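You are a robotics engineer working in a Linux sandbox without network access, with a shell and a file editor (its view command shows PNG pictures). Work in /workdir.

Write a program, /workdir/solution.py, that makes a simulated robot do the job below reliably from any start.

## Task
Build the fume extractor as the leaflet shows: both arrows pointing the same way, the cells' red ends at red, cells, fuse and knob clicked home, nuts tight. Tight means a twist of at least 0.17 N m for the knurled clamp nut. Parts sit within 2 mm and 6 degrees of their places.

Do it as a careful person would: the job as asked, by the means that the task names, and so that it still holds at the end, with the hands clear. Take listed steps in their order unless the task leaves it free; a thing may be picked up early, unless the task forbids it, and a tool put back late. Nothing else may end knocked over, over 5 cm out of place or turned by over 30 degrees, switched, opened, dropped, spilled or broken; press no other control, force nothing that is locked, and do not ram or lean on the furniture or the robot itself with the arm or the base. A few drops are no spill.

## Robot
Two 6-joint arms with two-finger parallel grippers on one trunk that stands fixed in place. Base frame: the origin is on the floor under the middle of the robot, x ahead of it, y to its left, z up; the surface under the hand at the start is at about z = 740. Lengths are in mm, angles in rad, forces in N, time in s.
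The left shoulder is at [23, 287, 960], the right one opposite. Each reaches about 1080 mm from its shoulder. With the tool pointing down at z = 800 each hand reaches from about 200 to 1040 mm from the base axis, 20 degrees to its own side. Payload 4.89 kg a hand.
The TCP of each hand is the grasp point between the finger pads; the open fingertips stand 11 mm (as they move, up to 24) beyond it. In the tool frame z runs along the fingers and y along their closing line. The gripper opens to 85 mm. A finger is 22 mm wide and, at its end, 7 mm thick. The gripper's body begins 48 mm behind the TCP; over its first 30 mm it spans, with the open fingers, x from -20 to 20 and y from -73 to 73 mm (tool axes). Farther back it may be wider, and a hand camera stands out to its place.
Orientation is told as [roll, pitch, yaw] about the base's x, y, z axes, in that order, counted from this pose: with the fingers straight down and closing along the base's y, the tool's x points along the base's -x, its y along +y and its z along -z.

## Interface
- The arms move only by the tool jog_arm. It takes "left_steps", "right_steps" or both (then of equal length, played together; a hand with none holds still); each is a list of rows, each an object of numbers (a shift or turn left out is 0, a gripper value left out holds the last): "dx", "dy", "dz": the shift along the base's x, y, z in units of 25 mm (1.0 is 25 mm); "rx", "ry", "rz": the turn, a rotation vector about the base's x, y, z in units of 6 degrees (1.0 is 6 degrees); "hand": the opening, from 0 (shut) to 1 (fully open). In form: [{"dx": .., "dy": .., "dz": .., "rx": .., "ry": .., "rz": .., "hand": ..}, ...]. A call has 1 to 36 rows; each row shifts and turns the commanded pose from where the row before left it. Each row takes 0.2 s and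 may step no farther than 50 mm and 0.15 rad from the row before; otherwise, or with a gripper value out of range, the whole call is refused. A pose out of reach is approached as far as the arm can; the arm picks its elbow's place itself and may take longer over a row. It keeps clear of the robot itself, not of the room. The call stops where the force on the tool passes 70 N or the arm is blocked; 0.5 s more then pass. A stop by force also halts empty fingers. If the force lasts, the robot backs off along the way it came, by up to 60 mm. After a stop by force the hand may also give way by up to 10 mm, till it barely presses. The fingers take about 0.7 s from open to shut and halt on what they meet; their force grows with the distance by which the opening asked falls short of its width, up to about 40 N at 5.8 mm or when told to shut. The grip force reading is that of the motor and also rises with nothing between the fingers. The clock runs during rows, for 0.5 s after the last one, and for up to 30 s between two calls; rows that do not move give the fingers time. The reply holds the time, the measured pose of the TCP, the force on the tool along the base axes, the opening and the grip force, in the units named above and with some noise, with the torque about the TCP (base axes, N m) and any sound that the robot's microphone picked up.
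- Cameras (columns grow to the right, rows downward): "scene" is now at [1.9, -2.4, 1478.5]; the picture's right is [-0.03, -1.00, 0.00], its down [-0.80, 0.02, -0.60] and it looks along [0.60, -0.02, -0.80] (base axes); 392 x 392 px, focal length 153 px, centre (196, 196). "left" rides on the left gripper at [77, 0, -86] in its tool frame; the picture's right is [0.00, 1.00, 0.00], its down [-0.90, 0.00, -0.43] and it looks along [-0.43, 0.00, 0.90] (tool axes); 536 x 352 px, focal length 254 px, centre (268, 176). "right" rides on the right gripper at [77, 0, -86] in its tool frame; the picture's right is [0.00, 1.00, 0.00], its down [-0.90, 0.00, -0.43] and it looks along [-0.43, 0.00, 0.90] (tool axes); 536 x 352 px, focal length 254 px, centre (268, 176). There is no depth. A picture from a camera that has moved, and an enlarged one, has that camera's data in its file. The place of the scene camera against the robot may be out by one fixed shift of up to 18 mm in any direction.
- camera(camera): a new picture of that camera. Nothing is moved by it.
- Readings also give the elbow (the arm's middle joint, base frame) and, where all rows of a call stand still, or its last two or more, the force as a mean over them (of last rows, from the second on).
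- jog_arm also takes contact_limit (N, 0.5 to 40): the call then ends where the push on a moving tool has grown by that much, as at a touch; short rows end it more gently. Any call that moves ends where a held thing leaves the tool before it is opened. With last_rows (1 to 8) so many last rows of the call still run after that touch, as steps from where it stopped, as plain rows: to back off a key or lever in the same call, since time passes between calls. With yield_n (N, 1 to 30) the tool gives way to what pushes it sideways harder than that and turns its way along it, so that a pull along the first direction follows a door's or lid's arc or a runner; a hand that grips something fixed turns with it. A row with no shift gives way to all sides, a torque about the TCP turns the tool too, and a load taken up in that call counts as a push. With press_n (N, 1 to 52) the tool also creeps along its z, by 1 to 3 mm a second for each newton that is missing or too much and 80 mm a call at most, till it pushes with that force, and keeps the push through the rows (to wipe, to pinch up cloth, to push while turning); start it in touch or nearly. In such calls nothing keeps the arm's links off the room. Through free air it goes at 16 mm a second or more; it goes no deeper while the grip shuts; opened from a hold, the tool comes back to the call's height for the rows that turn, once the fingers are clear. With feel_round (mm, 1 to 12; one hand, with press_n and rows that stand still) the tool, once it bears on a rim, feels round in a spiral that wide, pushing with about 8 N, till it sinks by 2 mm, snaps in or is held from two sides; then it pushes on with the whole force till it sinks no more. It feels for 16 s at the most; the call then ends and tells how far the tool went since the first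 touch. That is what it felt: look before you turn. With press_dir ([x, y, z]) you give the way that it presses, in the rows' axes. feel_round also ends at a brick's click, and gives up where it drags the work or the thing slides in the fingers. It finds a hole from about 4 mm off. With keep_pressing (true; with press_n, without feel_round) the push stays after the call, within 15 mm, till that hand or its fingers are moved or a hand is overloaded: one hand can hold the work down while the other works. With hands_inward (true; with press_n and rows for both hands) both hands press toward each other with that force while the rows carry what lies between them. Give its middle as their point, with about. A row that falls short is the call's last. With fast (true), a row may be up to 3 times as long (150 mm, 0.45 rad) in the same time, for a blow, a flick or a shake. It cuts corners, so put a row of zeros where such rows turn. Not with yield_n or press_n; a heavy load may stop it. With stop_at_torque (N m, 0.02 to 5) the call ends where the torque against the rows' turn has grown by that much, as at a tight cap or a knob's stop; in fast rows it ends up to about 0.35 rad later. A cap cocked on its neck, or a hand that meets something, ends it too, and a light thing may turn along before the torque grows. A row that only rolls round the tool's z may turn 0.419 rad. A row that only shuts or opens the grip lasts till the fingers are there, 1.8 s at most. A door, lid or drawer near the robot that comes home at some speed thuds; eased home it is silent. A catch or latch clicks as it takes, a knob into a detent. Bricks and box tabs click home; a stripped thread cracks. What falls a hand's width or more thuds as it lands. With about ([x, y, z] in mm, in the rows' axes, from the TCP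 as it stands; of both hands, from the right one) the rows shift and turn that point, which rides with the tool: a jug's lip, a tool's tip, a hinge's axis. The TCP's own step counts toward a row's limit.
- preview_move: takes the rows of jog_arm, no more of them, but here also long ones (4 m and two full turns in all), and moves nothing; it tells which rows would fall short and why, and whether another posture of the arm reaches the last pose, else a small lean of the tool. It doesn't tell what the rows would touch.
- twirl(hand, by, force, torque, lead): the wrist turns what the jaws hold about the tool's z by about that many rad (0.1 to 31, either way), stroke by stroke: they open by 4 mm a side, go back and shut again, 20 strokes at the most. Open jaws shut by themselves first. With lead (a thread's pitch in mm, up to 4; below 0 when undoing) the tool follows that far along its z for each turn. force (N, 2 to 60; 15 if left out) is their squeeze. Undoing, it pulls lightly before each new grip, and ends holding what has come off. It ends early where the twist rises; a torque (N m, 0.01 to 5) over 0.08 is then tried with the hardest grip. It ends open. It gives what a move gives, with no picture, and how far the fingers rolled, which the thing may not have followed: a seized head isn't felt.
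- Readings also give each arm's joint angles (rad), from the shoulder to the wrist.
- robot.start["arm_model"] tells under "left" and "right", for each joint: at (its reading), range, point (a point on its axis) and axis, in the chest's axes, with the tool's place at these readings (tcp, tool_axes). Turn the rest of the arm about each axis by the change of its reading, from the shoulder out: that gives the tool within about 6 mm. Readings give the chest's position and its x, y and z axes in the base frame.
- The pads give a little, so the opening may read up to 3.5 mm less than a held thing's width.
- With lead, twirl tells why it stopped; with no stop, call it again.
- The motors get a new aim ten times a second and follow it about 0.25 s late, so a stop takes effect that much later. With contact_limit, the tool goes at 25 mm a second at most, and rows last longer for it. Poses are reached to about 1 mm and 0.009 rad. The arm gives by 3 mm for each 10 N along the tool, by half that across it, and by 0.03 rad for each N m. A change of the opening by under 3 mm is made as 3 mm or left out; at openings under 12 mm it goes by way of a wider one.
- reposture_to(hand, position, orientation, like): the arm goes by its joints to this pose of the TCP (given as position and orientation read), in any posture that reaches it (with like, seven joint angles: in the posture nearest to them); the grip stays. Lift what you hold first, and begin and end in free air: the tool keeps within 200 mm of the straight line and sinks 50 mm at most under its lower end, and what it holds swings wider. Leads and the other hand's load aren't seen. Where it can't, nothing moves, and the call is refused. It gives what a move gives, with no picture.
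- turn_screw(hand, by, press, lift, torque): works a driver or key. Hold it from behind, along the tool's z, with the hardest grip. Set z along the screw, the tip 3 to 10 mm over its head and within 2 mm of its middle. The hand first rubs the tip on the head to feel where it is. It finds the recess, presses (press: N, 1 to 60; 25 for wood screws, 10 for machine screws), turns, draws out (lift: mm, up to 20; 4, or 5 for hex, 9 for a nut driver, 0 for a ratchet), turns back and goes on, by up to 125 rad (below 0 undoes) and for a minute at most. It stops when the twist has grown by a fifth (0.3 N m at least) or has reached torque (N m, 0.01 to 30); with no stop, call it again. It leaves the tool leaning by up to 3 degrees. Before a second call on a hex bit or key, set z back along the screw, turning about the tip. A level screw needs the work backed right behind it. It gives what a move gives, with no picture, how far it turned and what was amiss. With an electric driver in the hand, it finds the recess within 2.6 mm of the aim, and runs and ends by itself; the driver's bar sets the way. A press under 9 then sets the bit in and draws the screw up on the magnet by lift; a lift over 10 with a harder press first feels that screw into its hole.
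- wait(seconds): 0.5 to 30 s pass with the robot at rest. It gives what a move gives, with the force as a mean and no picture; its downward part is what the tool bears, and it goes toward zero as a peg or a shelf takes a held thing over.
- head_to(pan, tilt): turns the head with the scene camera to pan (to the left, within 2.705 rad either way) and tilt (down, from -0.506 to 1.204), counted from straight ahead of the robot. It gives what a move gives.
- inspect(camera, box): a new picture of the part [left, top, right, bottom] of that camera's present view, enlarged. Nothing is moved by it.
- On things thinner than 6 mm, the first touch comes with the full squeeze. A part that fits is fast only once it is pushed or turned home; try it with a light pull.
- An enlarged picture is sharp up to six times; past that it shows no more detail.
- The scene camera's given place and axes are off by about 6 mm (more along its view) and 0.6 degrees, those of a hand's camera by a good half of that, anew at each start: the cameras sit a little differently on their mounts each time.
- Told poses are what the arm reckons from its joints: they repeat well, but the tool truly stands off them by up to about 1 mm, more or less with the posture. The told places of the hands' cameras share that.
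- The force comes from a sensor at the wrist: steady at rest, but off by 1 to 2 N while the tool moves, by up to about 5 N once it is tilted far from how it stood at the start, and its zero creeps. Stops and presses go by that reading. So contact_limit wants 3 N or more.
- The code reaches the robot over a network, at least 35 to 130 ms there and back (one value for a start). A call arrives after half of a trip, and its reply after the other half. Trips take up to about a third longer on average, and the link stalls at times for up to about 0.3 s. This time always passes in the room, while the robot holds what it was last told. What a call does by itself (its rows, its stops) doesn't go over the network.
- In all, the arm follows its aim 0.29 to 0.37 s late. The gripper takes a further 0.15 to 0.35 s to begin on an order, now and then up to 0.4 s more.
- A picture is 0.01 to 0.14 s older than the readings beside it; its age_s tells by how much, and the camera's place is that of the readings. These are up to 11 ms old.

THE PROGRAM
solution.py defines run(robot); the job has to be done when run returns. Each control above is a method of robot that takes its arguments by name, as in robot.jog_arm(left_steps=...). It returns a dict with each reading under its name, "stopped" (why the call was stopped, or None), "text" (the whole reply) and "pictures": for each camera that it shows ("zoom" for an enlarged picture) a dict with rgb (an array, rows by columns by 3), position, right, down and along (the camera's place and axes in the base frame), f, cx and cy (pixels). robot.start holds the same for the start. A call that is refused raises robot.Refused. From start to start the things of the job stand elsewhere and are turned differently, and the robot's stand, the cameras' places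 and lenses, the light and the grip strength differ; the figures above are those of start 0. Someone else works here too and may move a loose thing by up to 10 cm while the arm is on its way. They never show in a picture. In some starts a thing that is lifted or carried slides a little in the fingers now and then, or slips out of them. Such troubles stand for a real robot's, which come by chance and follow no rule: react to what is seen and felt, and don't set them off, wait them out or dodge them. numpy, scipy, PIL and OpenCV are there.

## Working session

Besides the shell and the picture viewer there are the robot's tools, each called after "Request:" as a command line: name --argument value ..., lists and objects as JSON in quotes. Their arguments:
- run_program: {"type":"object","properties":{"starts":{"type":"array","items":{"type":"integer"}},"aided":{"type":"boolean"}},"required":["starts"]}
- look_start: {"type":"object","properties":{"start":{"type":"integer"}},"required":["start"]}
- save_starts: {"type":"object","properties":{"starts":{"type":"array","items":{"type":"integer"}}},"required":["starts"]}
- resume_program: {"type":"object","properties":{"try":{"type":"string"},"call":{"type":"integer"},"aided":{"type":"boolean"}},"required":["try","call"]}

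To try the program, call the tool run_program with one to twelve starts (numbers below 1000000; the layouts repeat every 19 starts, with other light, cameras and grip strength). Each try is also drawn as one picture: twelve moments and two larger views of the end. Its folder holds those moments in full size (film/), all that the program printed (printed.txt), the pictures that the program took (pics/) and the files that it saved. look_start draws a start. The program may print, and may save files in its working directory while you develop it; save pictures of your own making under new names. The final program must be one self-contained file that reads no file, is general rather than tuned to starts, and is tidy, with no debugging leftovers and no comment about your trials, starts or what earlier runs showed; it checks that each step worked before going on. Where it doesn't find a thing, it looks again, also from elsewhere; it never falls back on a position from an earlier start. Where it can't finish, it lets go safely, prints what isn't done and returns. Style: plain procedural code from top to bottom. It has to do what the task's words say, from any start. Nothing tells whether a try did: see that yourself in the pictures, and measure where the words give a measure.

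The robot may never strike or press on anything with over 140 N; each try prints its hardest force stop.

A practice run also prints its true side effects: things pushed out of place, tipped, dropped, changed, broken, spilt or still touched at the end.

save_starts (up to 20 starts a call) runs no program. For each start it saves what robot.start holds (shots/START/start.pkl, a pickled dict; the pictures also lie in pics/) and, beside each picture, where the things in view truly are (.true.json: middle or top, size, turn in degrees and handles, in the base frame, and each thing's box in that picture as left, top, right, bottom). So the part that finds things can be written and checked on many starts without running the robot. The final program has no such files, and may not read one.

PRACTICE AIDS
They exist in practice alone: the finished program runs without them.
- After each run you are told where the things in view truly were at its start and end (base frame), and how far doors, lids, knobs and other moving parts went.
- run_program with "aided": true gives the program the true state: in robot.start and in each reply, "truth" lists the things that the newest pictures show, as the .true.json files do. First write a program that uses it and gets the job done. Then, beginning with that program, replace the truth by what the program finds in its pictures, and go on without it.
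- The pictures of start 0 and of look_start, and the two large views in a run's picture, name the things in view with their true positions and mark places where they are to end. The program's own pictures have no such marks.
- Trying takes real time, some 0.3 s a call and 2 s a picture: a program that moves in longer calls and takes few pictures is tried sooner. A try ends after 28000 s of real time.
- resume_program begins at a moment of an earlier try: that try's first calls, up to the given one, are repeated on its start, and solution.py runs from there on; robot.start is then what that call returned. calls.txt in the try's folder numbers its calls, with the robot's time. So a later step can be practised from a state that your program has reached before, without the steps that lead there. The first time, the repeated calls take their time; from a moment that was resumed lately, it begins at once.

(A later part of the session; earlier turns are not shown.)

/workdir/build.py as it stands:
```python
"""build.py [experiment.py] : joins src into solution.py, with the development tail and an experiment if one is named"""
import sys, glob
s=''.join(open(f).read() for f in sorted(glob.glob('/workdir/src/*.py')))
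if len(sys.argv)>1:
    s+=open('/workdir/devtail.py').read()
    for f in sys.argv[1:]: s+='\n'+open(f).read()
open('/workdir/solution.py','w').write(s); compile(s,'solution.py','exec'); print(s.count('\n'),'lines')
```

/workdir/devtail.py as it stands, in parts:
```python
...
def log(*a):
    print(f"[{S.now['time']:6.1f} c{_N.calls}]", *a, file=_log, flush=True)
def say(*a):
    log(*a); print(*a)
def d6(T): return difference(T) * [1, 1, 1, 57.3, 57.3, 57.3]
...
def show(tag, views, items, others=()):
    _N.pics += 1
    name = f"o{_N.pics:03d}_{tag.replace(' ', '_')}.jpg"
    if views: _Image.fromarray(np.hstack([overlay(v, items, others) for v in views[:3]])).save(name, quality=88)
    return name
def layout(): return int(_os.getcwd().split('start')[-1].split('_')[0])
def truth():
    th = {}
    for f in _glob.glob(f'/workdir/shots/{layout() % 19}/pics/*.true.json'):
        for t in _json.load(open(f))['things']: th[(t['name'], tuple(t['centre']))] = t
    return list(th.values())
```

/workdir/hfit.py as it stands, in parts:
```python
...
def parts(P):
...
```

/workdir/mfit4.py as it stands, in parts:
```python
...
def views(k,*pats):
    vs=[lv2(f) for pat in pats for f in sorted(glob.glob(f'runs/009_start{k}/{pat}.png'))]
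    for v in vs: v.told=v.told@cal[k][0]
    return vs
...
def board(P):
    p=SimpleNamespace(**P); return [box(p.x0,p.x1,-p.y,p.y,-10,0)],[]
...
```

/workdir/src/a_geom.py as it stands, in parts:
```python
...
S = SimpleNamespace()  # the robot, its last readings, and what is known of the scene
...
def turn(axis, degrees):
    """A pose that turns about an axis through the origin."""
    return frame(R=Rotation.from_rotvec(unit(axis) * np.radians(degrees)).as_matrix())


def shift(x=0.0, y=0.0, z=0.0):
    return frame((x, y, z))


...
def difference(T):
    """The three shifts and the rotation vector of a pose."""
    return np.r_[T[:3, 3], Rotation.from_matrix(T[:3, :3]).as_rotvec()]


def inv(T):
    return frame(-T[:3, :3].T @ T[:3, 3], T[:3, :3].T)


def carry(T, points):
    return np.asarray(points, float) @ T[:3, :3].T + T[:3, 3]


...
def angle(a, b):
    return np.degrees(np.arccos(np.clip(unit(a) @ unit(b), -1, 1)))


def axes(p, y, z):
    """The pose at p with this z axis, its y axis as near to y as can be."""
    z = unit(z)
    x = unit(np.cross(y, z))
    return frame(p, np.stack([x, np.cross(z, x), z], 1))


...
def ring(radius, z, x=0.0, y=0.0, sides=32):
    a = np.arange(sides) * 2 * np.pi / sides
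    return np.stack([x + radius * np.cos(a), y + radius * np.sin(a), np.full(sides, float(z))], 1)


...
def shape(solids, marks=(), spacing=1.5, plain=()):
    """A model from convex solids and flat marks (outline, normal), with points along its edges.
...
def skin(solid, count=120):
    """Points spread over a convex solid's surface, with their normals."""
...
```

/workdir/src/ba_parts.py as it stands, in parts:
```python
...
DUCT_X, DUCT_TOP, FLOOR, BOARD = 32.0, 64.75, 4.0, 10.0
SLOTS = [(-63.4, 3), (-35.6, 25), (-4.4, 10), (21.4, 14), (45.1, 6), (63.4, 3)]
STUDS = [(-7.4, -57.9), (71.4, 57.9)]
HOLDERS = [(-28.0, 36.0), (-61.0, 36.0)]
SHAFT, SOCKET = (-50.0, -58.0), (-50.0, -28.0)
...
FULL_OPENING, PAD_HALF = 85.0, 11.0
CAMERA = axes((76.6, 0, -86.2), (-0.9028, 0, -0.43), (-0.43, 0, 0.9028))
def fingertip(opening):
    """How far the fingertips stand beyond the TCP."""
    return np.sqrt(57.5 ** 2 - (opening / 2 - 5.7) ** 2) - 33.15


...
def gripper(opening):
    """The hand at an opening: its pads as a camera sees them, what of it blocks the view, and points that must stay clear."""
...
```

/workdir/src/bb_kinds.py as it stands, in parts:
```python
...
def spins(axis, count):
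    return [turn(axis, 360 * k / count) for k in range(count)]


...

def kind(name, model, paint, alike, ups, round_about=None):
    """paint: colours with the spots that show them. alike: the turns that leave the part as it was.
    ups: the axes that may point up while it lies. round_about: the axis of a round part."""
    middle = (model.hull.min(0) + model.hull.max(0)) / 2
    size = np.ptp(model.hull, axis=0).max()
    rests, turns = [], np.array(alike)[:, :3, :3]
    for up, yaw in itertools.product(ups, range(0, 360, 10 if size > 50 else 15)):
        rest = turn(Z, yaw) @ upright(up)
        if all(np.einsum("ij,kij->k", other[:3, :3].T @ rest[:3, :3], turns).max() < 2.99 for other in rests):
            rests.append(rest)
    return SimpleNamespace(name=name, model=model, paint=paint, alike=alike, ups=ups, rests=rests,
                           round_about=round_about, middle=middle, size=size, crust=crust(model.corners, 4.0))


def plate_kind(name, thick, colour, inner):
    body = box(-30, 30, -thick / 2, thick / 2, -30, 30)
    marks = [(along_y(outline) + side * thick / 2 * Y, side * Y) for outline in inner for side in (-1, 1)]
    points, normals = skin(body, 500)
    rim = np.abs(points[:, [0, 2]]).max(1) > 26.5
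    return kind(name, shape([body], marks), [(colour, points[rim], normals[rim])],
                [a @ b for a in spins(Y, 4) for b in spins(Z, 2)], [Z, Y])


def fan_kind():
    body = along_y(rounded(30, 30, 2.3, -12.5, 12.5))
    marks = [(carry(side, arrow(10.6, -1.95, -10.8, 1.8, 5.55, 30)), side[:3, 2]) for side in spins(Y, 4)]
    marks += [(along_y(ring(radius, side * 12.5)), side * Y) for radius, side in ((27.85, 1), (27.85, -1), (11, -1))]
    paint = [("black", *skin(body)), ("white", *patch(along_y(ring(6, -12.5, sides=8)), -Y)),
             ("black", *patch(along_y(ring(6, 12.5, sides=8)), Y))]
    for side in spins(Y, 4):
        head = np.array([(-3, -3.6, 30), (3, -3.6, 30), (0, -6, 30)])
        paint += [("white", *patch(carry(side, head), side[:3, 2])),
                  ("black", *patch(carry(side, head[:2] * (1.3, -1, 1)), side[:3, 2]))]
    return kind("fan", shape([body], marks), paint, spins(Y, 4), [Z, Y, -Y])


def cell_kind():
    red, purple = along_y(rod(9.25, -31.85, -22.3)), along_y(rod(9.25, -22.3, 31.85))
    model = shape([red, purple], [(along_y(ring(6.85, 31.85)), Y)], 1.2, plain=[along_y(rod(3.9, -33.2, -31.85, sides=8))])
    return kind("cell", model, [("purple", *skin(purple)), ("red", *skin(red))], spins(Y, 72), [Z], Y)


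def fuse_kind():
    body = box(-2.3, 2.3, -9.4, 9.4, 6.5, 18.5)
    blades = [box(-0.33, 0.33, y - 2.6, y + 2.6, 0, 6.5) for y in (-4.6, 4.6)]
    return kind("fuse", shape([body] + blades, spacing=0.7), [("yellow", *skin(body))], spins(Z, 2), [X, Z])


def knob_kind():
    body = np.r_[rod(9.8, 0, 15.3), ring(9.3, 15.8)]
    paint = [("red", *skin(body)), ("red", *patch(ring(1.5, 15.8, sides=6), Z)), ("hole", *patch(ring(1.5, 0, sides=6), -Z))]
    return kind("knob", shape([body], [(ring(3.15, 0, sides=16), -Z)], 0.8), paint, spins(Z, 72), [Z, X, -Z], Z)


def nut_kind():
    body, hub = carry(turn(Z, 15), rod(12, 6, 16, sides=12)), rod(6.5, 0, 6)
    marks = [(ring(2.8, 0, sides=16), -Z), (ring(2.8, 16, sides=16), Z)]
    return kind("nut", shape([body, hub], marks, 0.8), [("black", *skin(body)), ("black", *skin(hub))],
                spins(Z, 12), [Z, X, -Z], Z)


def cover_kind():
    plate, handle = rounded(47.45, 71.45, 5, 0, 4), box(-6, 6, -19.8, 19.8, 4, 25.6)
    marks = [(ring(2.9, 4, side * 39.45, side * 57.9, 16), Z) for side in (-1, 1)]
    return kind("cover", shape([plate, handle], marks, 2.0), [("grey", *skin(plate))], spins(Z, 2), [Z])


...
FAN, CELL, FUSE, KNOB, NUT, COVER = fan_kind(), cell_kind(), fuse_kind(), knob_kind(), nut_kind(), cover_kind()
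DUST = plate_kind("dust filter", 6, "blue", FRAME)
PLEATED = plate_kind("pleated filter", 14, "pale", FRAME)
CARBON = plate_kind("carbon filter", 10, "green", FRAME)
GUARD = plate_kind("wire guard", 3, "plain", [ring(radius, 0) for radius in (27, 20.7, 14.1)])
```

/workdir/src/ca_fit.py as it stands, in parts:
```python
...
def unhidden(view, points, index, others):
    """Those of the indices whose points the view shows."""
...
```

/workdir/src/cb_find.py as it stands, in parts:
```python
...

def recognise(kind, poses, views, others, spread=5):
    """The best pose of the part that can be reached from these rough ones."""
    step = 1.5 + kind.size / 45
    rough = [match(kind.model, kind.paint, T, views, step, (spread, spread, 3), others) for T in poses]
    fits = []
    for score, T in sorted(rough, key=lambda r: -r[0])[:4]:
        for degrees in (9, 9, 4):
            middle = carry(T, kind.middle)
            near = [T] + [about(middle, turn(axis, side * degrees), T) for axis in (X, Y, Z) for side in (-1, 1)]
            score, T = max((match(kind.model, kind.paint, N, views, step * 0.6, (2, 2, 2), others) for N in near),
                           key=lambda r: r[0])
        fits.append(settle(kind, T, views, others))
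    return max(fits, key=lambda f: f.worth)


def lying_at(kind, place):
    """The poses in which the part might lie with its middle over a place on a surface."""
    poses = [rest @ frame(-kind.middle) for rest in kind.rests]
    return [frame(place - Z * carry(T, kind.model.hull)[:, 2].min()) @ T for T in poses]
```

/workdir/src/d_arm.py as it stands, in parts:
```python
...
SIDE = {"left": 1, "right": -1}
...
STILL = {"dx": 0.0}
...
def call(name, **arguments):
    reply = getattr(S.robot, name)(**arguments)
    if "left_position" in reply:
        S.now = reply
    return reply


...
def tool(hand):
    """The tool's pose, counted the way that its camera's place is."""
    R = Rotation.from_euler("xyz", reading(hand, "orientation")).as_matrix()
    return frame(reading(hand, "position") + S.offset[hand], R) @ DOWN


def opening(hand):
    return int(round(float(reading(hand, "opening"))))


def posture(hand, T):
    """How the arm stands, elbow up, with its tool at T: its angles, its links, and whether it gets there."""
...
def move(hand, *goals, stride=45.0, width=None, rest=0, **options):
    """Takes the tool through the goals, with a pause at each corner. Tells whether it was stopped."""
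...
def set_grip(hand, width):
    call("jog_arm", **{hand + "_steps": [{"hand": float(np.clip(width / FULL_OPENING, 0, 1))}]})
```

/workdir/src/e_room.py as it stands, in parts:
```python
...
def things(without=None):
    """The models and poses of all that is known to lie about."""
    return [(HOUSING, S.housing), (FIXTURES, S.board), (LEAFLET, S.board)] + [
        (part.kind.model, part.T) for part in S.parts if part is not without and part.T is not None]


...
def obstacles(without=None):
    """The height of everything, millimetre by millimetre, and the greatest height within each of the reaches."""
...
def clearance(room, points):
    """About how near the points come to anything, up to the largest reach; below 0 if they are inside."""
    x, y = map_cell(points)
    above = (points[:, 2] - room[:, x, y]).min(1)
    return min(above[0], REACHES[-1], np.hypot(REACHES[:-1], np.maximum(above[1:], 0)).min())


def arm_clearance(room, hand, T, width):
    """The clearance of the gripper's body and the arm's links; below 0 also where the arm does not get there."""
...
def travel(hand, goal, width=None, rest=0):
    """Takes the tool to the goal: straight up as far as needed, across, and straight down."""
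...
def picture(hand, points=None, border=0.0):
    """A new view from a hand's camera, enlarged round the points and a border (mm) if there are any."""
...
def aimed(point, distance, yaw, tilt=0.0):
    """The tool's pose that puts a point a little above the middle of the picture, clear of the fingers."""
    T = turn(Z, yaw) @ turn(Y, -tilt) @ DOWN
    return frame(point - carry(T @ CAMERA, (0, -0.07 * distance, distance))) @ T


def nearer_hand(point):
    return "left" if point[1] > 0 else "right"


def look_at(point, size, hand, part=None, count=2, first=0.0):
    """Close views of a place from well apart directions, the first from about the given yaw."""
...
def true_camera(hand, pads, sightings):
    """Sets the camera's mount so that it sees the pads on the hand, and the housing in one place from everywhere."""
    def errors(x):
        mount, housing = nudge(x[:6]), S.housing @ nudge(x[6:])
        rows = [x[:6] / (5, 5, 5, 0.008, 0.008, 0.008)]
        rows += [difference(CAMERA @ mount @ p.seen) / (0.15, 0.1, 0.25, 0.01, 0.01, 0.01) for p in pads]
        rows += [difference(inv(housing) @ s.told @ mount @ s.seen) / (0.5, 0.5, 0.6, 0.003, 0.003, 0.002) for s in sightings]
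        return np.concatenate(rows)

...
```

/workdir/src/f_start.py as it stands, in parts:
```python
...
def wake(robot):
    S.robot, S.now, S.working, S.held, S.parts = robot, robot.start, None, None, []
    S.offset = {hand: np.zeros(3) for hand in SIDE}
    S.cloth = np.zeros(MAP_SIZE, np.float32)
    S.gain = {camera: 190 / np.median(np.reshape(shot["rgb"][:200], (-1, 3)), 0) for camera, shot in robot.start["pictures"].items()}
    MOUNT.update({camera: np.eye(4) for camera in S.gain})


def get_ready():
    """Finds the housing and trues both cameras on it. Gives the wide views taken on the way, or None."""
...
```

Request:
run_program --starts '[2,3,4,5]'

```text
start 2: the program ran to its end; ended at 71 s after 55 calls; force stops 0; side effects: none; picture: runs/010_start2/film.png
truly, at the start (base frame, mm): wire guard middle [593.0, 155.0, 780.0], turned 0.0 degrees; dust filter middle [695.0, 155.0, 780.0], turned 0.0 degrees; pleated filter middle [785.0, 155.0, 780.0], turned 0.0 degrees; carbon filter middle [549.0, 155.0, 780.0], turned 0.0 degrees; fan insert middle [634.0, 260.0, 753.0], turned 83.0 degrees; wire guard middle [739.0, 155.0, 780.0], turned 0.0 degrees; duct cover middle [739.0, -165.0, 771.0], turned 0.0 degrees; lithium cell middle [635.0, -165.0, 763.0], turned -90.0 degrees; knurled clamp nut middle [549.0, -145.0, 758.0], turned -90.0 degrees; lithium cell middle [595.0, -165.0, 763.0], turned -90.0 degrees; flat fuse middle [527.0, -51.0, 752.0], turned -170.0 degrees; speed control knob middle [549.0, -97.0, 758.0], turned -90.0 degrees; teal t-shirt middle [618.0, -579.0, 786.0], its own corners (two of the hem, then the upper outer ends) [[519.0, -536.0, 742.0], [551.0, -554.0, 741.0], [521.0, -618.0,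 770.0], [521.0, -604.0, 744.0]], the middle of its top edge [676.0, -600.0, 818.0], 12% lying open; yellow towel middle [662.0, 381.0, 761.0], its own corners [[713.0, 493.0, 747.0], [617.0, 480.0, 741.0], [600.0, 423.0, 749.0], [741.0, 282.0, 741.0]], 21% lying open; extractor housing middle [673.0, -5.0, 787.0], turned -90.0 degrees
truly, at the end (base frame, mm): wire guard middle [593.0, 155.0, 780.0], turned 0.0 degrees; dust filter middle [695.0, 155.0, 780.0], turned 0.0 degrees; pleated filter middle [785.0, 155.0, 780.0], turned 0.0 degrees; carbon filter middle [549.0, 155.0, 780.0], turned 0.0 degrees; fan insert middle [634.0, 260.0, 753.0], turned 83.0 degrees; wire guard middle [739.0, 155.0, 780.0], turned 0.0 degrees; duct cover middle [739.0, -165.0, 771.0], turned 0.0 degrees; lithium cell middle [635.0, -165.0, 763.0], turned -90.0 degrees; knurled clamp nut middle [549.0, -145.0, 758.0], turned -90.0 degrees; lithium cell middle [595.0, -165.0, 763.0], turned -90.0 degrees; knurled clamp nut middle [507.0, -273.0, 748.0], turned 150.0 degrees; flat fuse middle [527.0, -51.0, 752.0], turned -170.0 degrees; speed control knob middle [549.0, -97.0, 758.0], turned -90.0 degrees; extractor housing middle [673.0, -5.0, 787.0], turned -90.0 degrees; extractor kit board middle [671.0, -5.0, 752.0], turned -90.0 degrees; extractor leaflet middle [936.0, -5.0, 873.0], turned -90.0 degrees
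left pads 0.82 [-2.39  1.05 -0.31 -0.1   0.04  0.24]
right pads 0.91 [ 6.24  5.42 -2.89 -0.16  0.32 -0.26]
left mount [-1.09 -2.29 -0.75  0.   -0.01 -0.1 ] H [0. 0. 0. 0. 0. 0.]
   pad res [-0.    0.   -0.   -0.05  0.05  0.15]
right mount [-5.14  4.11  5.35 -0.15 -0.14  0.07] H [0. 0. 0. 0. 0. 0.]
   pad res [ 0.    0.   -0.   -0.06  0.17 -0.13]
right housing 0.73 [672.8   -3.48 750.81   0.28  -0.25   0.16]
right housing 0.65 [671.91  -3.99 750.5    0.23   0.21   0.17]
right housing 0.73 [671.22  -4.13 750.84   0.05   0.27   0.15]
right housing 0.68 [671.56  -5.42 750.41  -0.37   0.3    0.13]
right housing 0.74 [672.02  -5.67 750.68  -0.43  -0.05   0.15]
right pads 0.9 [ 0.38 -0.01 -0.37 -0.11  0.16 -0.23]
right mount [-4.83  3.51  5.71 -0.5  -0.28  0.15] H [672.47  -4.68 750.65  -0.08  -0.07   0.01]
   pad res [-0.13  0.01  0.16  0.03 -0.18  0.  ]
   pad res [ 0.25 -0.01 -0.2  -0.01 -0.19 -0.1 ]
   hous res [ 0.03  0.03  0.05  0.01 -0.08  0.02]
   hous res [ 0.06 -0.35  0.    0.02  0.08  0.01]
   hous res [-0.07  0.24  0.1   0.04 -0.01  0.  ]
   hous res [ 0.12 -0.12 -0.08 -0.08  0.09 -0.03]
   hous res [-0.14  0.17 -0.06  0.   -0.07  0.  ]
left housing 0.68 [672.26  -4.07 751.48   0.14  -0.08  -0.34]
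left housing 0.59 [672.06  -4.76 751.04   0.14   0.09  -0.37]
left housing 0.69 [672.13  -5.   750.91  -0.11   0.09  -0.37]
left housing 0.6 [672.57  -5.49 751.07  -0.22   0.14  -0.39]
left housing 0.69 [673.18  -5.09 751.21  -0.15  -0.26  -0.37]
left pads 0.89 [-0.2   0.04  0.4   0.06  0.09  0.21]
left mount [-1.47 -2.68 -0.84 -0.21  0.16 -0.18] H [672.66  -4.72 751.41   0.    -0.11  -0.22]
   pad res [ 0.09 -0.01 -0.19 -0.16 -0.16  0.01]
   pad res [-0.11  0.03  0.21 -0.05 -0.12  0.07]
   hous res [-0.07  0.14  0.3  -0.06 -0.09  0.02]
   hous res [-0.07 -0.13 -0.04  0.04  0.01  0.01]
   hous res [-0.02  0.07 -0.27  0.   -0.01 -0.01]
   hous res [-0.01 -0.24 -0.01 -0.03  0.15 -0.01]
   hous res [ 0.17  0.15  0.03  0.05 -0.04 -0.01]
time 70.9 60.148568868637085

start 3: the program ran to its end; ended at 73 s after 55 calls; force stops 0; side effects: none; picture: runs/010_start3/film.png
truly, at the start (base frame, mm): wire guard middle [643.0, 155.0, 780.0], turned 0.0 degrees; dust filter middle [745.0, 155.0, 780.0], turned 0.0 degrees; pleated filter middle [835.0, 155.0, 780.0], turned 0.0 degrees; carbon filter middle [599.0, 155.0, 780.0], turned 0.0 degrees; fan insert middle [836.0, 62.0, 780.0], turned -12.0 degrees; wire guard middle [789.0, 155.0, 780.0], turned 0.0 degrees; duct cover middle [781.0, -215.0, 767.0], turned 98.0 degrees; lithium cell middle [685.0, -165.0, 763.0], turned -90.0 degrees; knurled clamp nut middle [599.0, -145.0, 758.0], turned -90.0 degrees; lithium cell middle [645.0, -165.0, 763.0], turned -90.0 degrees; knurled clamp nut middle [507.0, -199.0, 748.0], turned -102.0 degrees; flat fuse middle [573.0, -33.0, 752.0], turned 115.0 degrees; speed control knob middle [520.0, -51.0, 748.0], turned 112.0 degrees; extractor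 housing middle [723.0, -5.0, 787.0], turned -90.0 degrees; extractor kit board middle [721.0, -5.0, 752.0], turned -90.0 degrees; yellow towel middle [711.0, 381.0, 762.0], its own corners [[763.0, 492.0, 747.0], [667.0, 480.0, 741.0], [650.0, 423.0, 749.0], [789.0, 289.0, 741.0]], 20% lying open
truly, at the end (base frame, mm): wire guard middle [643.0, 155.0, 780.0], turned 0.0 degrees; dust filter middle [745.0, 155.0, 780.0], turned 0.0 degrees; pleated filter middle [835.0, 155.0, 780.0], turned 0.0 degrees; carbon filter middle [599.0, 155.0, 780.0], turned 0.0 degrees; fan insert middle [836.0, 62.0, 780.0], turned -12.0 degrees; wire guard middle [789.0, 155.0, 780.0], turned 0.0 degrees; duct cover middle [781.0, -215.0, 767.0], turned 98.0 degrees; lithium cell middle [685.0, -165.0, 763.0], turned -90.0 degrees; knurled clamp nut middle [599.0, -145.0, 758.0], turned -90.0 degrees; lithium cell middle [645.0, -165.0, 763.0], turned -90.0 degrees; knurled clamp nut middle [507.0, -199.0, 748.0], turned -102.0 degrees; flat fuse middle [573.0, -33.0, 752.0], turned 115.0 degrees; speed control knob middle [520.0, -51.0, 748.0], turned 112.0 degrees; extractor housing middle [723.0, -5.0, 787.0], turned -90.0 degrees; extractor kit board middle [721.0, -5.0, 752.0], turned -90.0 degrees
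left pads 0.85 [-2.18  2.27 -1.48  0.04  0.21  0.06]
right pads 0.92 [ 0.39  2.86 -1.17 -0.09  0.3  -0.43]
left mount [-2.28 -2.71  0.43 -0.06  0.01 -0.01] H [0. 0. 0. 0. 0. 0.]
   pad res [-0.    0.   -0.    0.04  0.16  0.05]
right mount [-2.54 -0.36  1.28 -0.11 -0.12  0.14] H [0. 0. 0. 0. 0. 0.]
   pad res [ 0.    0.   -0.   -0.04  0.19 -0.25]
right housing 0.76 [722.55  -3.64 751.39   0.14  -0.3    0.45]
right housing 0.68 [721.97  -3.55 751.15   0.11   0.2    0.46]
right housing 0.78 [721.5   -4.24 751.16  -0.05   0.17   0.45]
right housing 0.72 [721.38  -5.15 750.62  -0.37   0.16   0.44]
right housing 0.79 [722.02  -5.49 751.04  -0.37  -0.12   0.45]
right pads 0.91 [-0.18  0.    0.35 -0.07  0.22 -0.27]
right mount [-2.2  -0.99  1.29 -0.44 -0.27  0.26] H [722.29  -4.55 751.38  -0.13  -0.14   0.27]
   pad res [ 0.07 -0.   -0.16  0.04 -0.14 -0.08]
   pad res [-0.12 -0.    0.19  0.01 -0.11 -0.1 ]
   hous res [-0.01 -0.    0.23 -0.05 -0.08  0.01]
   hous res [ 0.08  0.25  0.18 -0.01  0.13  0.  ]
   hous res [ 0.1   0.03  0.02  0.01 -0.02  0.01]
   hous res [-0.17 -0.21 -0.34 -0.03  0.04 -0.02]
   hous res [-0.   -0.05 -0.11  0.09 -0.06 -0.  ]
left housing 0.76 [722.58  -4.24 751.63   0.13  -0.14  -0.03]
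left housing 0.66 [722.02  -4.58 751.74   0.08   0.18  -0.06]
left housing 0.75 [721.98  -5.09 751.41  -0.12   0.13  -0.04]
left housing 0.68 [722.22  -5.26 751.42  -0.32   0.15  -0.07]
left housing 0.77 [722.81  -5.48 751.65  -0.3   -0.25  -0.05]
left pads 0.89 [ 0.86 -0.01 -0.97  0.06  0.03  0.05]
left mount [-2.36 -3.13  0.95 -0.26  0.05 -0.  ] H [722.69  -4.87 751.31  -0.09  -0.08  -0.03]
   pad res [-0.14  0.01  0.37 -0.   -0.04  0.04]
   pad res [ 0.73 -0.01 -0.59  0.01 -0.17  0.04]
   hous res [ 0.03 -0.1  -0.01  0.01 -0.1   0.02]
   hous res [-0.02 -0.18  0.28  0.05  0.09 -0.  ]
   hous res [ 0.01 -0.07 -0.23  0.01  0.01  0.  ]
   hous res [ 0.    0.26 -0.04 -0.06  0.11 -0.01]
   hous res [-0.02  0.11  0.01 -0.01 -0.12 -0.01]
time 72.7 58.500051975250244

start 4: the program ran to its end; ended at 73 s after 55 calls; force stops 0; side effects: none; picture: runs/010_start4/film.png
truly, at the start (base frame, mm): wire guard middle [643.0, 255.0, 780.0], turned 0.0 degrees; dust filter middle [745.0, 255.0, 780.0], turned 0.0 degrees; pleated filter middle [835.0, 255.0, 780.0], turned 0.0 degrees; carbon filter middle [599.0, 255.0, 780.0], turned 0.0 degrees; fan insert middle [689.0, 329.0, 777.0], turned -141.0 degrees; wire guard middle [789.0, 255.0, 780.0], turned 0.0 degrees; duct cover middle [773.0, -79.0, 771.0], turned -76.0 degrees; lithium cell middle [685.0, -65.0, 763.0], turned -90.0 degrees; knurled clamp nut middle [557.0, -49.0, 751.0], turned -92.0 degrees; lithium cell middle [645.0, -65.0, 763.0], turned -90.0 degrees; knurled clamp nut middle [504.0, -96.0, 748.0], turned 145.0 degrees; flat fuse middle [561.0, 52.0, 742.0], turned -9.0 degrees; speed control knob middle [599.0, 3.0, 758.0], turned -90.0 degrees; yellow towel middle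 [711.0, 481.0, 762.0], its own corners [[763.0, 593.0, 747.0], [667.0, 580.0, 741.0], [650.0, 523.0, 749.0], [789.0, 389.0, 741.0]], 20% lying open; extractor housing middle [723.0, 95.0, 787.0], turned -90.0 degrees; teal t-shirt middle [668.0, -479.0, 786.0], its own corners (two of the hem, then the upper outer ends) [[569.0, -436.0, 742.0], [601.0, -454.0, 741.0], [571.0, -518.0, 770.0], [571.0, -504.0, 744.0]], the middle of its top edge [726.0, -500.0, 818.0], 12% lying open
truly, at the end (base frame, mm): wire guard middle [643.0, 255.0, 780.0], turned 0.0 degrees; dust filter middle [745.0, 255.0, 780.0], turned 0.0 degrees; pleated filter middle [835.0, 255.0, 780.0], turned 0.0 degrees; carbon filter middle [599.0, 255.0, 780.0], turned 0.0 degrees; fan insert middle [689.0, 329.0, 777.0], turned -141.0 degrees; wire guard middle [789.0, 255.0, 780.0], turned 0.0 degrees; duct cover middle [773.0, -79.0, 771.0], turned -76.0 degrees; lithium cell middle [685.0, -65.0, 763.0], turned -90.0 degrees; knurled clamp nut middle [557.0, -49.0, 751.0], turned -92.0 degrees; lithium cell middle [645.0, -65.0, 763.0], turned -90.0 degrees; knurled clamp nut middle [504.0, -96.0, 748.0], turned 145.0 degrees; flat fuse middle [561.0, 52.0, 742.0], turned -9.0 degrees; speed control knob middle [599.0, 3.0, 758.0], turned -90.0 degrees; extractor housing middle [723.0, 95.0, 787.0], turned -90.0 degrees; extractor kit board middle [721.0, 95.0, 752.0], turned -90.0 degrees; extractor leaflet middle [994.0, 58.0, 873.0], turned -90.0 degrees
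left pads 0.9 [ 5.37 -0.63 -4.4  -0.15  0.26  0.01]
right pads 0.93 [ 1.41  1.63 -2.11  0.03  0.05 -0.28]
left mount [ 0.7   2.75  6.33 -0.11 -0.05 -0.03] H [0. 0. 0. 0. 0. 0.]
   pad res [ 0.   -0.   -0.01 -0.1   0.15 -0.  ]
right mount [-1.48  0.34  2.52 -0.01 -0.05  0.11] H [0. 0. 0. 0. 0. 0.]
   pad res [ 0.    0.   -0.    0.03  0.03 -0.16]
right housing 0.78 [722.3   94.5  751.16  -0.08   0.01   0.18]
right housing 0.69 [722.29  94.3  750.73  -0.12   0.21   0.12]
right housing 0.76 [721.96  94.21 750.57  -0.14   0.17   0.15]
right housing 0.71 [721.94  93.87 750.37  -0.25   0.12   0.16]
right housing 0.79 [722.23  94.21 750.61  -0.16  -0.08   0.18]
right pads 0.9 [ 0.19 -0.   -0.14  0.06  0.01 -0.17]
right mount [-1.36  0.25  2.65 -0.08 -0.08  0.22] H [722.28  94.23 750.65  -0.13   0.06   0.05]
   pad res [-0.08 -0.    0.06  0.01 -0.04 -0.05]
   pad res [ 0.11 -0.01 -0.07  0.04 -0.06 -0.06]
   hous res [ 0.05 -0.    0.47 -0.02 -0.07  0.02]
   hous res [ 0.24 -0.1   0.1  -0.    0.08 -0.03]
   hous res [-0.04  0.   -0.13  0.01  0.04 -0.01]
   hous res [-0.16 -0.14 -0.27 -0.04  0.05  0.01]
   hous res [-0.08  0.26 -0.09  0.04 -0.12  0.01]
left housing 0.8 [722.5   95.31 751.53   0.13  -0.07   0.02]
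left housing 0.7 [721.9   95.41 751.37   0.14   0.23   0.03]
left housing 0.79 [721.4   94.59 751.29  -0.07   0.37  -0.02]
left housing 0.72 [721.44  93.79 750.93  -0.29   0.38   0.03]
left housing 0.79 [722.08  93.58 751.14  -0.27   0.06  -0.  ]
left pads 0.89 [ 0.57 -0.01 -0.63 -0.05  0.06  0.02]
left mount [ 0.78  2.38  6.85 -0.36 -0.1  -0.07] H [722.33  94.44 751.07  -0.11   0.08   0.01]
   pad res [-0.23  0.    0.31 -0.03 -0.1  -0.01]
   pad res [ 0.34 -0.01 -0.31  0.02 -0.18  0.01]
   hous res [-0.03 -0.08  0.19 -0.01 -0.08  0.02]
   hous res [0.13 0.13 0.25 0.02 0.03 0.01]
   hous res [ 0.02 -0.05 -0.05 -0.03  0.05 -0.02]
   hous res [-0.05 -0.09 -0.19 -0.06  0.08  0.  ]
   hous res [-0.06  0.09 -0.2   0.08 -0.09 -0.01]
time 72.5 60.42371463775635

start 5: the program ran to its end; ended at 71 s after 55 calls; force stops 0; side effects: none; picture: runs/010_start5/film.png
truly, at the start (base frame, mm): wire guard middle [543.0, 55.0, 780.0], turned 0.0 degrees; dust filter middle [645.0, 55.0, 780.0], turned 0.0 degrees; pleated filter middle [735.0, 55.0, 780.0], turned 0.0 degrees; carbon filter middle [499.0, 55.0, 780.0], turned 0.0 degrees; fan insert middle [589.0, 112.0, 780.0], turned -115.0 degrees; wire guard middle [689.0, 55.0, 780.0], turned 0.0 degrees; duct cover middle [689.0, -265.0, 771.0], turned 0.0 degrees; lithium cell middle [586.0, -265.0, 763.0], turned -90.0 degrees; knurled clamp nut middle [461.0, -238.0, 749.0], turned -10.0 degrees; lithium cell middle [524.0, -252.0, 759.0], turned -32.0 degrees; knurled clamp nut middle [444.0, -364.0, 748.0], turned -56.0 degrees; flat fuse middle [435.0, -110.0, 742.0], turned 179.0 degrees; speed control knob middle [438.0, -200.0, 748.0], turned -89.0 degrees; extractor housing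 middle [623.0, -105.0, 787.0], turned -90.0 degrees; extractor kit board middle [621.0, -105.0, 752.0], turned -90.0 degrees; yellow towel middle [611.0, 281.0, 762.0], its own corners [[663.0, 392.0, 747.0], [567.0, 380.0, 741.0], [550.0, 323.0, 749.0], [689.0, 189.0, 741.0]], 20% lying open
truly, at the end (base frame, mm): wire guard middle [543.0, 55.0, 780.0], turned 0.0 degrees; dust filter middle [645.0, 55.0, 780.0], turned 0.0 degrees; pleated filter middle [735.0, 55.0, 780.0], turned 0.0 degrees; carbon filter middle [499.0, 55.0, 780.0], turned 0.0 degrees; fan insert middle [589.0, 112.0, 780.0], turned -115.0 degrees; wire guard middle [689.0, 55.0, 780.0], turned 0.0 degrees; duct cover middle [689.0, -265.0, 771.0], turned 0.0 degrees; lithium cell middle [586.0, -265.0, 763.0], turned -90.0 degrees; knurled clamp nut middle [461.0, -238.0, 749.0], turned -10.0 degrees; lithium cell middle [524.0, -252.0, 759.0], turned -32.0 degrees; knurled clamp nut middle [444.0, -364.0, 748.0], turned -56.0 degrees; flat fuse middle [435.0, -110.0, 742.0], turned 179.0 degrees; speed control knob middle [438.0, -200.0, 748.0], turned -89.0 degrees; extractor housing middle [623.0, -105.0, 787.0], turned -90.0 degrees; extractor kit board middle [621.0, -105.0, 752.0], turned -90.0 degrees; extractor leaflet middle [894.0, -125.0, 873.0], turned -88.0 degrees
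left pads 0.81 [ 1.8  -0.88 -0.7  -0.09  0.11  0.03]
right pads 0.88 [ 3.13  1.19 -3.82  0.   -0.15  0.23]
left mount [ 0.9   1.22  1.43 -0.05 -0.02 -0.03] H [0. 0. 0. 0. 0. 0.]
   pad res [ 0.   -0.   -0.   -0.06  0.06  0.01]
right mount [-1.28  1.29  4.76  0.06  0.03 -0.08] H [0. 0. 0. 0. 0. 0.]
   pad res [ 0.    0.   -0.01  0.01 -0.1   0.15]
right housing 0.69 [ 623.03 -105.74  750.69    0.03   -0.05   -0.17]
right housing 0.57 [ 623.16 -105.91  750.44    0.04    0.08   -0.24]
right housing 0.68 [ 623.09 -105.98  750.4    -0.07    0.03   -0.23]
right housing 0.59 [ 623.07 -105.9   750.63   -0.05    0.12   -0.19]
right housing 0.66 [ 623.16 -105.84  750.87   -0.07   -0.09   -0.24]
right pads 0.87 [-0.74  0.05  1.1   0.03  0.1   0.13]
right mount [-1.44  1.13  4.25 -0.03  0.08 -0.14] H [ 623.08 -105.85  751.12   -0.02   -0.02   -0.13]
   pad res [ 0.24 -0.03 -0.52 -0.01 -0.19  0.07]
   pad res [-0.5   0.03  0.59  0.01  0.01  0.05]
   hous res [ 0.    0.09  0.09 -0.04 -0.04  0.04]
   hous res [ 0.03  0.05 -0.18  0.    0.04 -0.02]
   hous res [ 0.04 -0.08 -0.19 -0.03 -0.03 -0.01]
   hous res [-0.11 -0.1   0.01  0.03  0.08  0.02]
   hous res [ 0.04  0.04  0.28  0.04 -0.04 -0.03]
left housing 0.74 [ 623.55 -104.95  751.48    0.19   -0.27    0.09]
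left housing 0.63 [ 622.99 -105.18  750.98    0.2     0.14    0.07]
left housing 0.71 [ 622.58 -105.31  751.24    0.11    0.19    0.04]
left housing 0.64 [ 622.48 -105.82  750.91   -0.15    0.26    0.06]
left housing 0.72 [ 622.71 -105.99  751.55   -0.18    0.01    0.05]
left pads 0.88 [ 0.59  0.01 -0.67 -0.08  0.08 -0.01]
left mount [ 1.11  0.88  1.85 -0.23 -0.13 -0.03] H [ 623.19 -105.6   751.04   -0.01   -0.01    0.  ]
   pad res [-0.13 -0.01  0.29  0.04 -0.12  0.06]
   pad res [ 0.46  0.01 -0.38  0.02 -0.1   0.04]
   hous res [ 0.04 -0.    0.19  0.02 -0.15  0.05]
   hous res [ 0.07 -0.29 -0.16  0.03  0.09 -0.01]
   hous res [ 0.04 -0.04 -0.05  0.01  0.03 -0.01]
   hous res [ 0.01  0.06 -0.23 -0.08  0.08 -0.02]
   hous res [-0.16  0.27  0.27  0.01 -0.08 -0.01]
time 71.3 59.717629194259644
```

```bash
cd /workdir && python3 - <<'E'
s=open('src/e_room.py').read()
s=s.replace('''        rows += [difference(CAMERA @ mount @ p.seen) / (0.15, 0.1, 0.25, 0.01, 0.01, 0.01) for p in pads]
''','''        rows += [difference(inv(ray) @ CAMERA @ mount @ p.seen @ ray) / (0.1, 0.1, 0.6, 0.01, 0.01, 0.01) for p in pads]
''')
s=s.replace('''    def errors(x):
        mount,''','''    ray = axes(5 * Z, Y, 5 * Z - CAMERA[:3, 3])

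    def errors(x):
        mount,''')
open('src/e_room.py','w').write(s)

s=open('src/bb_kinds.py').read()
s=s.replace('''def kind(name, model, paint, alike, ups, round_about=None):
    """paint: colours with the spots that show them. alike: the turns that leave the part as it was.
    ups: the axes that may point up while it lies. round_about: the axis of a round part."""''','''def hold(tip, closing, approach, width, cost=0.0, give=2):
    """A way to hold a part, with either finger on either side. G is the tool's pose in the part's axes.
    tip: where the middle of the fingers' ends comes. give: how much higher they may take it."""
    return [SimpleNamespace(G=axes(tip, side * closing, approach) @ shift(z=-fingertip(width)), width=width, cost=cost,
                            give=give, low=False) for side in (1, -1)]


def leaning(corner, closing, up, toward, degrees, width, cost, low=False):
    """A hold for turning a part over: the hand leans from up toward another axis, its pads' lowest corner at corner.
    low: the corner must come as near to the ground as it can."""
    s, c = np.sin(np.radians(degrees)), np.cos(np.radians(degrees))
    holds = hold(corner + PAD_HALF * (s * up - c * toward), closing, -c * up - s * toward, width, cost)
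    for way in holds:
        way.low = low
    return holds


def rolling(ground, up, radius, degrees, cost):
    """A leaning hold that stays clear of the ground both while a round part stands on this end and while it lies."""
    corner = (ground + 1.3 * up) * Z + (2 * PAD_HALF * np.cos(np.radians(degrees)) - radius + 1.3) * Y
    return leaning(corner, X, up * Z, Y, degrees, 2 * radius, cost)


def kind(name, model, paint, alike, ups, holds, round_about=None):
    """paint: colours with the spots that show them. alike: the turns that leave the part as it was.
    ups: the axes that may point up while it lies. round_about: the axis of a round part."""''')
s=s.replace("ups=ups, rests=rests,","ups=ups, rests=rests, holds=holds,")
s=s.replace("[a @ b for a in spins(Y, 4) for b in spins(Z, 2)], [Z, Y])","[a @ b for a in spins(Y, 4) for b in spins(Z, 2)], [Z, Y], hold(24.5 * Z, Y, -Z, thick, give=1))")
s=s.replace('''    return kind("fan", shape([body], marks), paint, spins(Y, 4), [Z, Y, -Y])''','''    holds = hold(17 * Z, Y, -Z, 25, give=4)
    for side, degrees in itertools.product((-1, 1), (35, 45, 55)):
        holds += leaning(14 * Z - side * 7 * Y, X, side * Y, Z, degrees, 60, 10)
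    return kind("fan", shape([body], marks), paint, spins(Y, 4), [Z, Y, -Y], holds)''')
s=s.replace('''    return kind("cell", model, [("purple", *skin(purple)), ("red", *skin(red))], spins(Y, 72), [Z], Y)''','''    holds = [way for along in (0, -5, 5) for way in hold(along * Y - 4.5 * Z, X, -Z, 18.5, abs(along), give=1)]
    return kind("cell", model, [("purple", *skin(purple)), ("red", *skin(red))], spins(Y, 72), [Z], holds, Y)''')
s=s.replace('''    return kind("fuse", shape([body] + blades, spacing=0.7), [("yellow", *skin(body))], spins(Z, 2), [X, Z])''','''    holds = hold(9 * Z, X, -Z, 5) + hold((-1.3, 0, 12.5), Y, -X, 19, 30)
    for degrees in (30, 38, 45):
        holds += leaning(np.array([-1.3, 0, 16.5]), Y, X, Z, degrees, 19, degrees / 3, low=True)
    return kind("fuse", shape([body] + blades, spacing=0.7), [("yellow", *skin(body))], spins(Z, 2), [X, Z], holds)''')
s=s.replace('''    return kind("knob", shape([body], [(ring(3.15, 0, sides=16), -Z)], 0.8), paint, spins(Z, 72), [Z, X, -Z], Z)''','''    holds = hold(4 * Z, X, -Z, 20, give=4)
    for ground, up, degrees in ((0, 1, 60), (0, 1, 45), (15.8, -1, 60), (15.8, -1, 45)):
        holds += rolling(ground, up, 10, degrees, 10)
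    return kind("knob", shape([body], [(ring(3.15, 0, sides=16), -Z)], 0.8), paint, spins(Z, 24), [Z, X, -Z], holds, Z)''')
s=s.replace('''    return kind("nut", shape([body, hub], marks, 0.8), [("black", *skin(body)), ("black", *skin(hub))],
                spins(Z, 12), [Z, X, -Z], Z)''','''    holds = hold(6 * Z, X, -Z, 23.2, give=3) + rolling(0, 1, 11.6, 45, 10) + rolling(0, 1, 11.6, 55, 10)
    holds += rolling(16, -1, 11.6, 60, 10) + rolling(16, -1, 11.6, 54, 16)
    return kind("nut", shape([body, hub], marks, 0.8), [("black", *skin(body)), ("black", *skin(hub))],
                spins(Z, 12), [Z, X, -Z], holds, Z)''')
s=s.replace('''[("grey", *skin(plate))], spins(Z, 2), [Z])''','''[("grey", *skin(plate))], spins(Z, 2), [Z],
                hold(8 * Z, X, -Z, 12, give=4) + hold(8 * Z, Y, -Z, 40, 5, give=4))''')
open('src/bb_kinds.py','w').write(s)
E
cat > src/g_plan.py <<'E'


# ---------------------------------------------------------------- choosing how to take a part and set it down

def levelled(kind, T):
    """The pose of a lying round part, rolled so that its x axis is level."""
    if kind.round_about is None or kind is NUT or abs(T[2, :3] @ kind.round_about) > 0.7:
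        return T
    return min((T @ turn(kind.round_about, degrees) for degrees in range(180)), key=lambda rolled: abs(rolled[2, 0]))


def variants(kind, T):
    return [T @ same for same in kind.alike]


def best_reach(room, hand, poses, way, shorts):
    """The easiest of the part's poses to have the hand at, with the fingers shut on it and open beside it."""
    options, best = [], SimpleNamespace(cost=np.inf)
    for P in poses:
        T = P @ way.G
        tilt = angle(T[:3, 2], -Z)
        arm = posture(hand, T) if tilt < 63 else None
        if arm is not None and arm.good and posture(hand, shift(z=90) @ T).good:
            camera_low = max(0.0, -T[2, 0])
            cost = tilt / 8 + 6 * camera_low + arm.angles[3] ** 2 / 2 + max(0.0, arm.span - 700) / 25
            options.append((cost, P, T))
    for cost, P, T in sorted(options, key=lambda option: option[0]):
        if cost + 2 >= best.cost:
            break
        for short, gap in itertools.product(shorts, (6, 4, 2.5)):
            at, wide = shift(z=short) @ T, round(way.width + 2 * gap)
            total = cost + 2.5 * short + 6 - gap
            if total + 2 >= best.cost:
                continue
            fingers = np.r_[gripper(round(way.width)).fingers, gripper(wide).fingers]
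            if clearance(room, carry(at, fingers)) < 0.2:
                continue
            beside = min(clearance(room, carry(shift(z=3) @ at, fingers)),
                         clearance(room, carry(at @ shift(z=-BACK), gripper(wide).fingers)))
            body = min(arm_clearance(room, hand, pose, wide) for pose in (at, at @ shift(z=-BACK)))
            total += 7 / np.clip(beside, 0.1, 3.5) + max(0.0, 6 - body)
            if beside > 0.5 and body >= 2 and total < best.cost:
                best = SimpleNamespace(cost=total, P=P, short=short, wide=wide)
    return best


BACK = 14.0


def best_plan(part, goals, shorts, holds=None):
    """The best hand and hold for bringing the part from where it lies to one of the goals, or None."""
    room, best = obstacles(part), None
    for way, hand in itertools.product(holds or part.kind.holds, SIDE):
        cost = way.cost + (2 if S.working != hand else 0)
        take = best_reach(room, hand, variants(part.kind, levelled(part.kind, part.T)), way, range(way.give + 1))
        if cost + take.cost < (np.inf if best is None else best.cost):
            cost += take.cost + best_reach(room, hand, goals, way, shorts).cost
            if cost < (np.inf if best is None else best.cost):
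                best = SimpleNamespace(cost=cost, hand=hand, way=way, take=take)
    return best


# ---------------------------------------------------------------- taking a part

def close_up(hand, kind, T, border=8):
    return picture(hand, carry(T, kind.model.hull), border)


def check_hold():
    """Measures in a new picture how the part sits in the fingers. Tells whether it is still there."""
    held = S.held
    if not -4.5 < opening(held.hand) - held.width < 2.5:
        return False
    view = close_up(held.hand, held.kind, tool(held.hand) @ inv(held.G), 5)
    pads = held.G @ shift(z=fingertip(held.width) - 4)
    found = settle(held.kind, tool(held.hand) @ inv(held.G), [view], things(), (1.5, 0.5, 0.8, 0.7, 4, 0.7), pivot=pads)
    held.worth = found.worth
    held.G = inv(found.T) @ tool(held.hand)
    return True


def take(part, plan):
    """Picks the part up. Where it has been moved meanwhile, or is missed, the hand comes away empty."""
    hand, way, kind = plan.hand, plan.way, part.kind
    grasp = shift(z=plan.take.short) @ plan.take.P @ way.G
    if not travel(hand, grasp @ shift(z=-BACK - 6), plan.take.wide, rest=2):
        return False
    found = settle(kind, plan.take.P, [close_up(hand, kind, part.T)], things(part), (1, 1, 0.5, 1, 1, 1.5))
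    if found.worth < 0.5 * part.worth:
        return False
    grasp = shift(z=plan.take.short) @ found.T @ way.G
    move(hand, grasp @ shift(z=-BACK), stride=10)
    if way.low:
        move(hand, shift(z=2) @ grasp, stride=4, contact_limit=8)
        if move(hand, shift(z=-4) @ grasp, stride=0.5, contact_limit=3):
            move(hand, shift(z=0.8) @ tool(hand))
    elif move(hand, grasp, stride=3, contact_limit=6) and np.linalg.norm((tool(hand) - grasp)[:3, 3]) > 2:
        move(hand, tool(hand) @ shift(z=-BACK), stride=10)
        return False
    set_grip(hand, 0)
    if not -4.5 < opening(hand) - way.width < 2.5:
        set_grip(hand, plan.take.wide)
        move(hand, tool(hand) @ shift(z=-BACK), stride=10)
        return False
    G = inv(found.T) @ tool(hand)
    S.held = SimpleNamespace(kind=kind, hand=hand, width=way.width, G=G @ shift(y=inv(G)[1] @ [*kind.middle, 1]))
    part.T = None
    move(hand, shift(z=22) @ tool(hand), stride=6)
    return check_hold()


def let_go(wide):
    hand = S.held.hand
    S.held = None
    set_grip(hand, wide)
    move(hand, tool(hand) @ shift(z=-BACK), stride=7)


def line_up(seat, height):
    """Brings the held part to a height above its seat, and corrects by sight till it stands right over it."""
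    hand = S.held.hand
    for _ in range(5):
        S.housing = housing_seen(hand, 1.0).T
        if not check_hold():
            return False
        goal = S.housing @ shift(z=height) @ seat
        error = carry(inv(goal) @ tool(hand) @ inv(S.held.G), S.held.kind.model.hull) - S.held.kind.model.hull
        error = error @ seat[:3, :3].T
        if np.abs(error[:, :2]).max() < 0.35 and np.abs(error[:, 2]).max() < 1:
            break
        move(hand, shift(z=4) @ goal @ S.held.G, goal @ S.held.G, stride=10, rest=2)
    return True


def height_over(seat):
    return (inv(S.housing) @ tool(S.held.hand) @ inv(S.held.G) @ inv(seat) @ [*seat[:3, 3], 1])[2] - seat[2, 3]
E
cat > xlib.py <<'E'
KINDS={'fan':FAN,'dust':DUST,'pleated':PLEATED,'carbon':CARBON,'guard':GUARD,'cell':CELL,'fuse':FUSE,'knob':KNOB,'cover':COVER,'nut':NUT}
_settle=settle
def settle(kind,T,views,others,*a,**k):
    r=_settle(kind,T,views,others,*a,**k)
    if not getattr(_N,'quiet',0): log('settle',kind.name,f'sup {r.support:.2f} col {r.colour:.2f} n {r.count} moved',d6(inv(T)@r.T),show(kind.name,views,[(kind.model,r.T)],others))
    return r
_rec=recognise
def recognise(kind,poses,views,others,*a,**k):
    _N.quiet=1; r=_rec(kind,poses,views,others,*a,**k); _N.quiet=0
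    log('recognise',kind.name,f'sup {r.support:.2f} col {r.colour:.2f} n {r.count} at',carry(inv(S.board)@r.T,kind.middle),'up',r.T[2,:3],show('r_'+kind.name,views,[(kind.model,r.T)],others)); return r
_hs=housing_seen
def housing_seen(h,*a):
    r=_hs(h,*a); log('housing',round(r.support,2),d6(inv(S.housing)@r.T)); return r
_bp=best_plan
def best_plan(part,goals,*a,**k):
    t=_time.time(); p=_bp(part,goals,*a,**k)
    log('plan',part.kind.name,f'{_time.time()-t:.1f}s',p and (round(p.cost,1),p.hand,[w is p.way for w in part.kind.holds].index(True),round(p.take.cost,1),p.take.short,p.take.wide)); return p
def truth_parts(views):
    for t in truth():
        ks=[k for n,k in KINDS.items() if n in t['name']]
        if not ks: continue
        P=np.array([*t['centre'][:2],S.board[2,3]-3])
        vs=sorted(views,key=lambda v:-len(unhidden(v,P+8*Z+ring(8,0,sides=6),np.arange(6),things()))*100+np.linalg.norm(v.told[:3,3]-P)/10)
        r=recognise(ks[0],lying_at(ks[0],P),vs[:4],things(),2)
        S.parts.append(SimpleNamespace(kind=ks[0],T=r.T,worth=r.worth))
def study(part):
    P=carry(part.T,part.kind.middle); hand=S.working or nearer_hand(P)
    if abs(P[1])>150: hand=nearer_hand(P)
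    vs=look_at(P,part.kind.size,hand,part)
    r=recognise(part.kind,lying_at(part.kind,np.array([*P[:2],S.board[2,3]-3]))+[part.T],vs,things(part),3)
    part.T,part.worth=r.T,r.worth
SEATS=dict(fan=shift(DUCT_X,SLOTS[1][0],34),dust=shift(DUCT_X,SLOTS[4][0],34),pleated=shift(DUCT_X,SLOTS[3][0],34),carbon=shift(DUCT_X,SLOTS[2][0],34),
  guard0=shift(DUCT_X,SLOTS[0][0],34),guard1=shift(DUCT_X,SLOTS[5][0],34),cell0=shift(*HOLDERS[0],15),cell1=shift(*HOLDERS[1],15),
  fuse=shift(*SOCKET,25.5),knob=shift(*SHAFT,24.5),cover=shift(DUCT_X,0,65),nut0=shift(*STUDS[0],69),nut1=shift(*STUDS[1],69))
def setup(robot):
    wake(robot); views=get_ready()
    travel('left',aimed(carry(S.board,(-150,-150,0)),380,0,-10),rest=2); views.append(picture('left'))
    travel('left',aimed(carry(S.board,(-150,-150,0)),380,-60,-10),rest=2); views.append(picture('left'))
    travel('left',aimed(carry(S.board,(0,200,0)),380,0,-10),rest=2); views.append(picture('left'))
    truth_parts(views)
def fetch(name,entry,shorts=(0,)):
    kind=KINDS[name.rstrip('01')]; seat=SEATS[name]
    part=[p for p in S.parts if p.kind is kind and not hasattr(p,'done')][0]; part.done=1
    log('=====',name); study(part)
    plan=best_plan(part,variants(kind,S.housing@seat),shorts,[w for w in kind.holds if w.cost<10 or kind is FUSE])
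    if plan is None: say(name,'no plan'); return None
    if not take(part,plan): say(name,'take failed'); return None
    put=best_reach(obstacles(),plan.hand,variants(kind,S.housing@seat),S.held,[*shorts,shorts[-1]+1,shorts[-1]+2])
    log('put',put.cost,getattr(put,'short',0),getattr(put,'wide',0))
    seat=inv(S.housing)@put.P
    travel(plan.hand,shift(z=entry+8)@put.P@S.held.G,rest=2)
    line_up(seat,entry+2.5)
    return part,plan.hand,seat,put
def lower(hand,seat,to,stride,limit):
    st=move(hand,shift(z=to-height_over(seat))@tool(hand),stride=stride,contact_limit=limit); say('  lower',to,'stopped',st,'h',round(height_over(seat),2)); return st
def press(hand,force,rows=6,**k):
    return call('jog_arm',**{hand+'_steps':[STILL]*rows},press_n=force,press_dir=[0,0,-1],**k)
def review(part,hand,seat):
    P=carry(S.housing@seat,part.kind.middle); vs=look_at(P,part.kind.size,hand,part)
    S.housing=housing_seen(hand,1.0).T
    r=recognise(part.kind,[S.housing@seat],vs,things(part),2); part.T=r.T
    say('  review',part.kind.name,round(r.support,2),d6(inv(seat)@inv(S.housing)@r.T))
E
cat > x2.py <<'E'
def run(robot):
    setup(robot)
    jobs={6:['fan','dust','pleated','carbon','guard0','guard1','cover'],7:['cell0','cell1','knob','cover','nut0'],0:['fuse','knob','cell0'],1:['fuse','knob']}[layout()]
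    for name in jobs:
        entry={'cell':17,'fuse':6.5,'knob':11,'cove':9,'nut0':6}.get(name[:4],61)
        got=fetch(name,entry,(0,) if name[:4]!='cell' else (0,2,4,6))
        if not got: continue
        part,hand,seat,put=got; say(name)
        if entry>50:
            if lower(hand,seat,entry-6,1,4):
                press(hand,8,3,feel_round=2); say('  felt',round(height_over(seat),2))
            lower(hand,seat,4,5,8); lower(hand,seat,-2,1,4)
        else:
            lower(hand,seat,-2,1,4); check_hold()
            for f in ((8,15,25,35) if name[:4] in('cell','fuse','knob') else (5,)):
                r=press(hand,f); say('  press',f,round(height_over(seat),2),r[hand+'_contact_force'],[l for l in r['text'].split('\n') if 'sound' in l.lower() or 'click' in l])
                check_hold()
                if 'click' in r['text']: break
        if name[:3]=='nut':
            for by in (12,12):
                r=call('twirl',hand=hand,by=by,torque=0.22,lead=0.8); say('  twirl',round(height_over(seat),2),r['text'].split('\n')[-3:])
        let_go(put.wide); review(part,hand,seat)
    say('time',S.now['time'],_time.time()-_N.t0)
E
python3 build.py xlib.py x2.py
```

```text
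1204 lines
```

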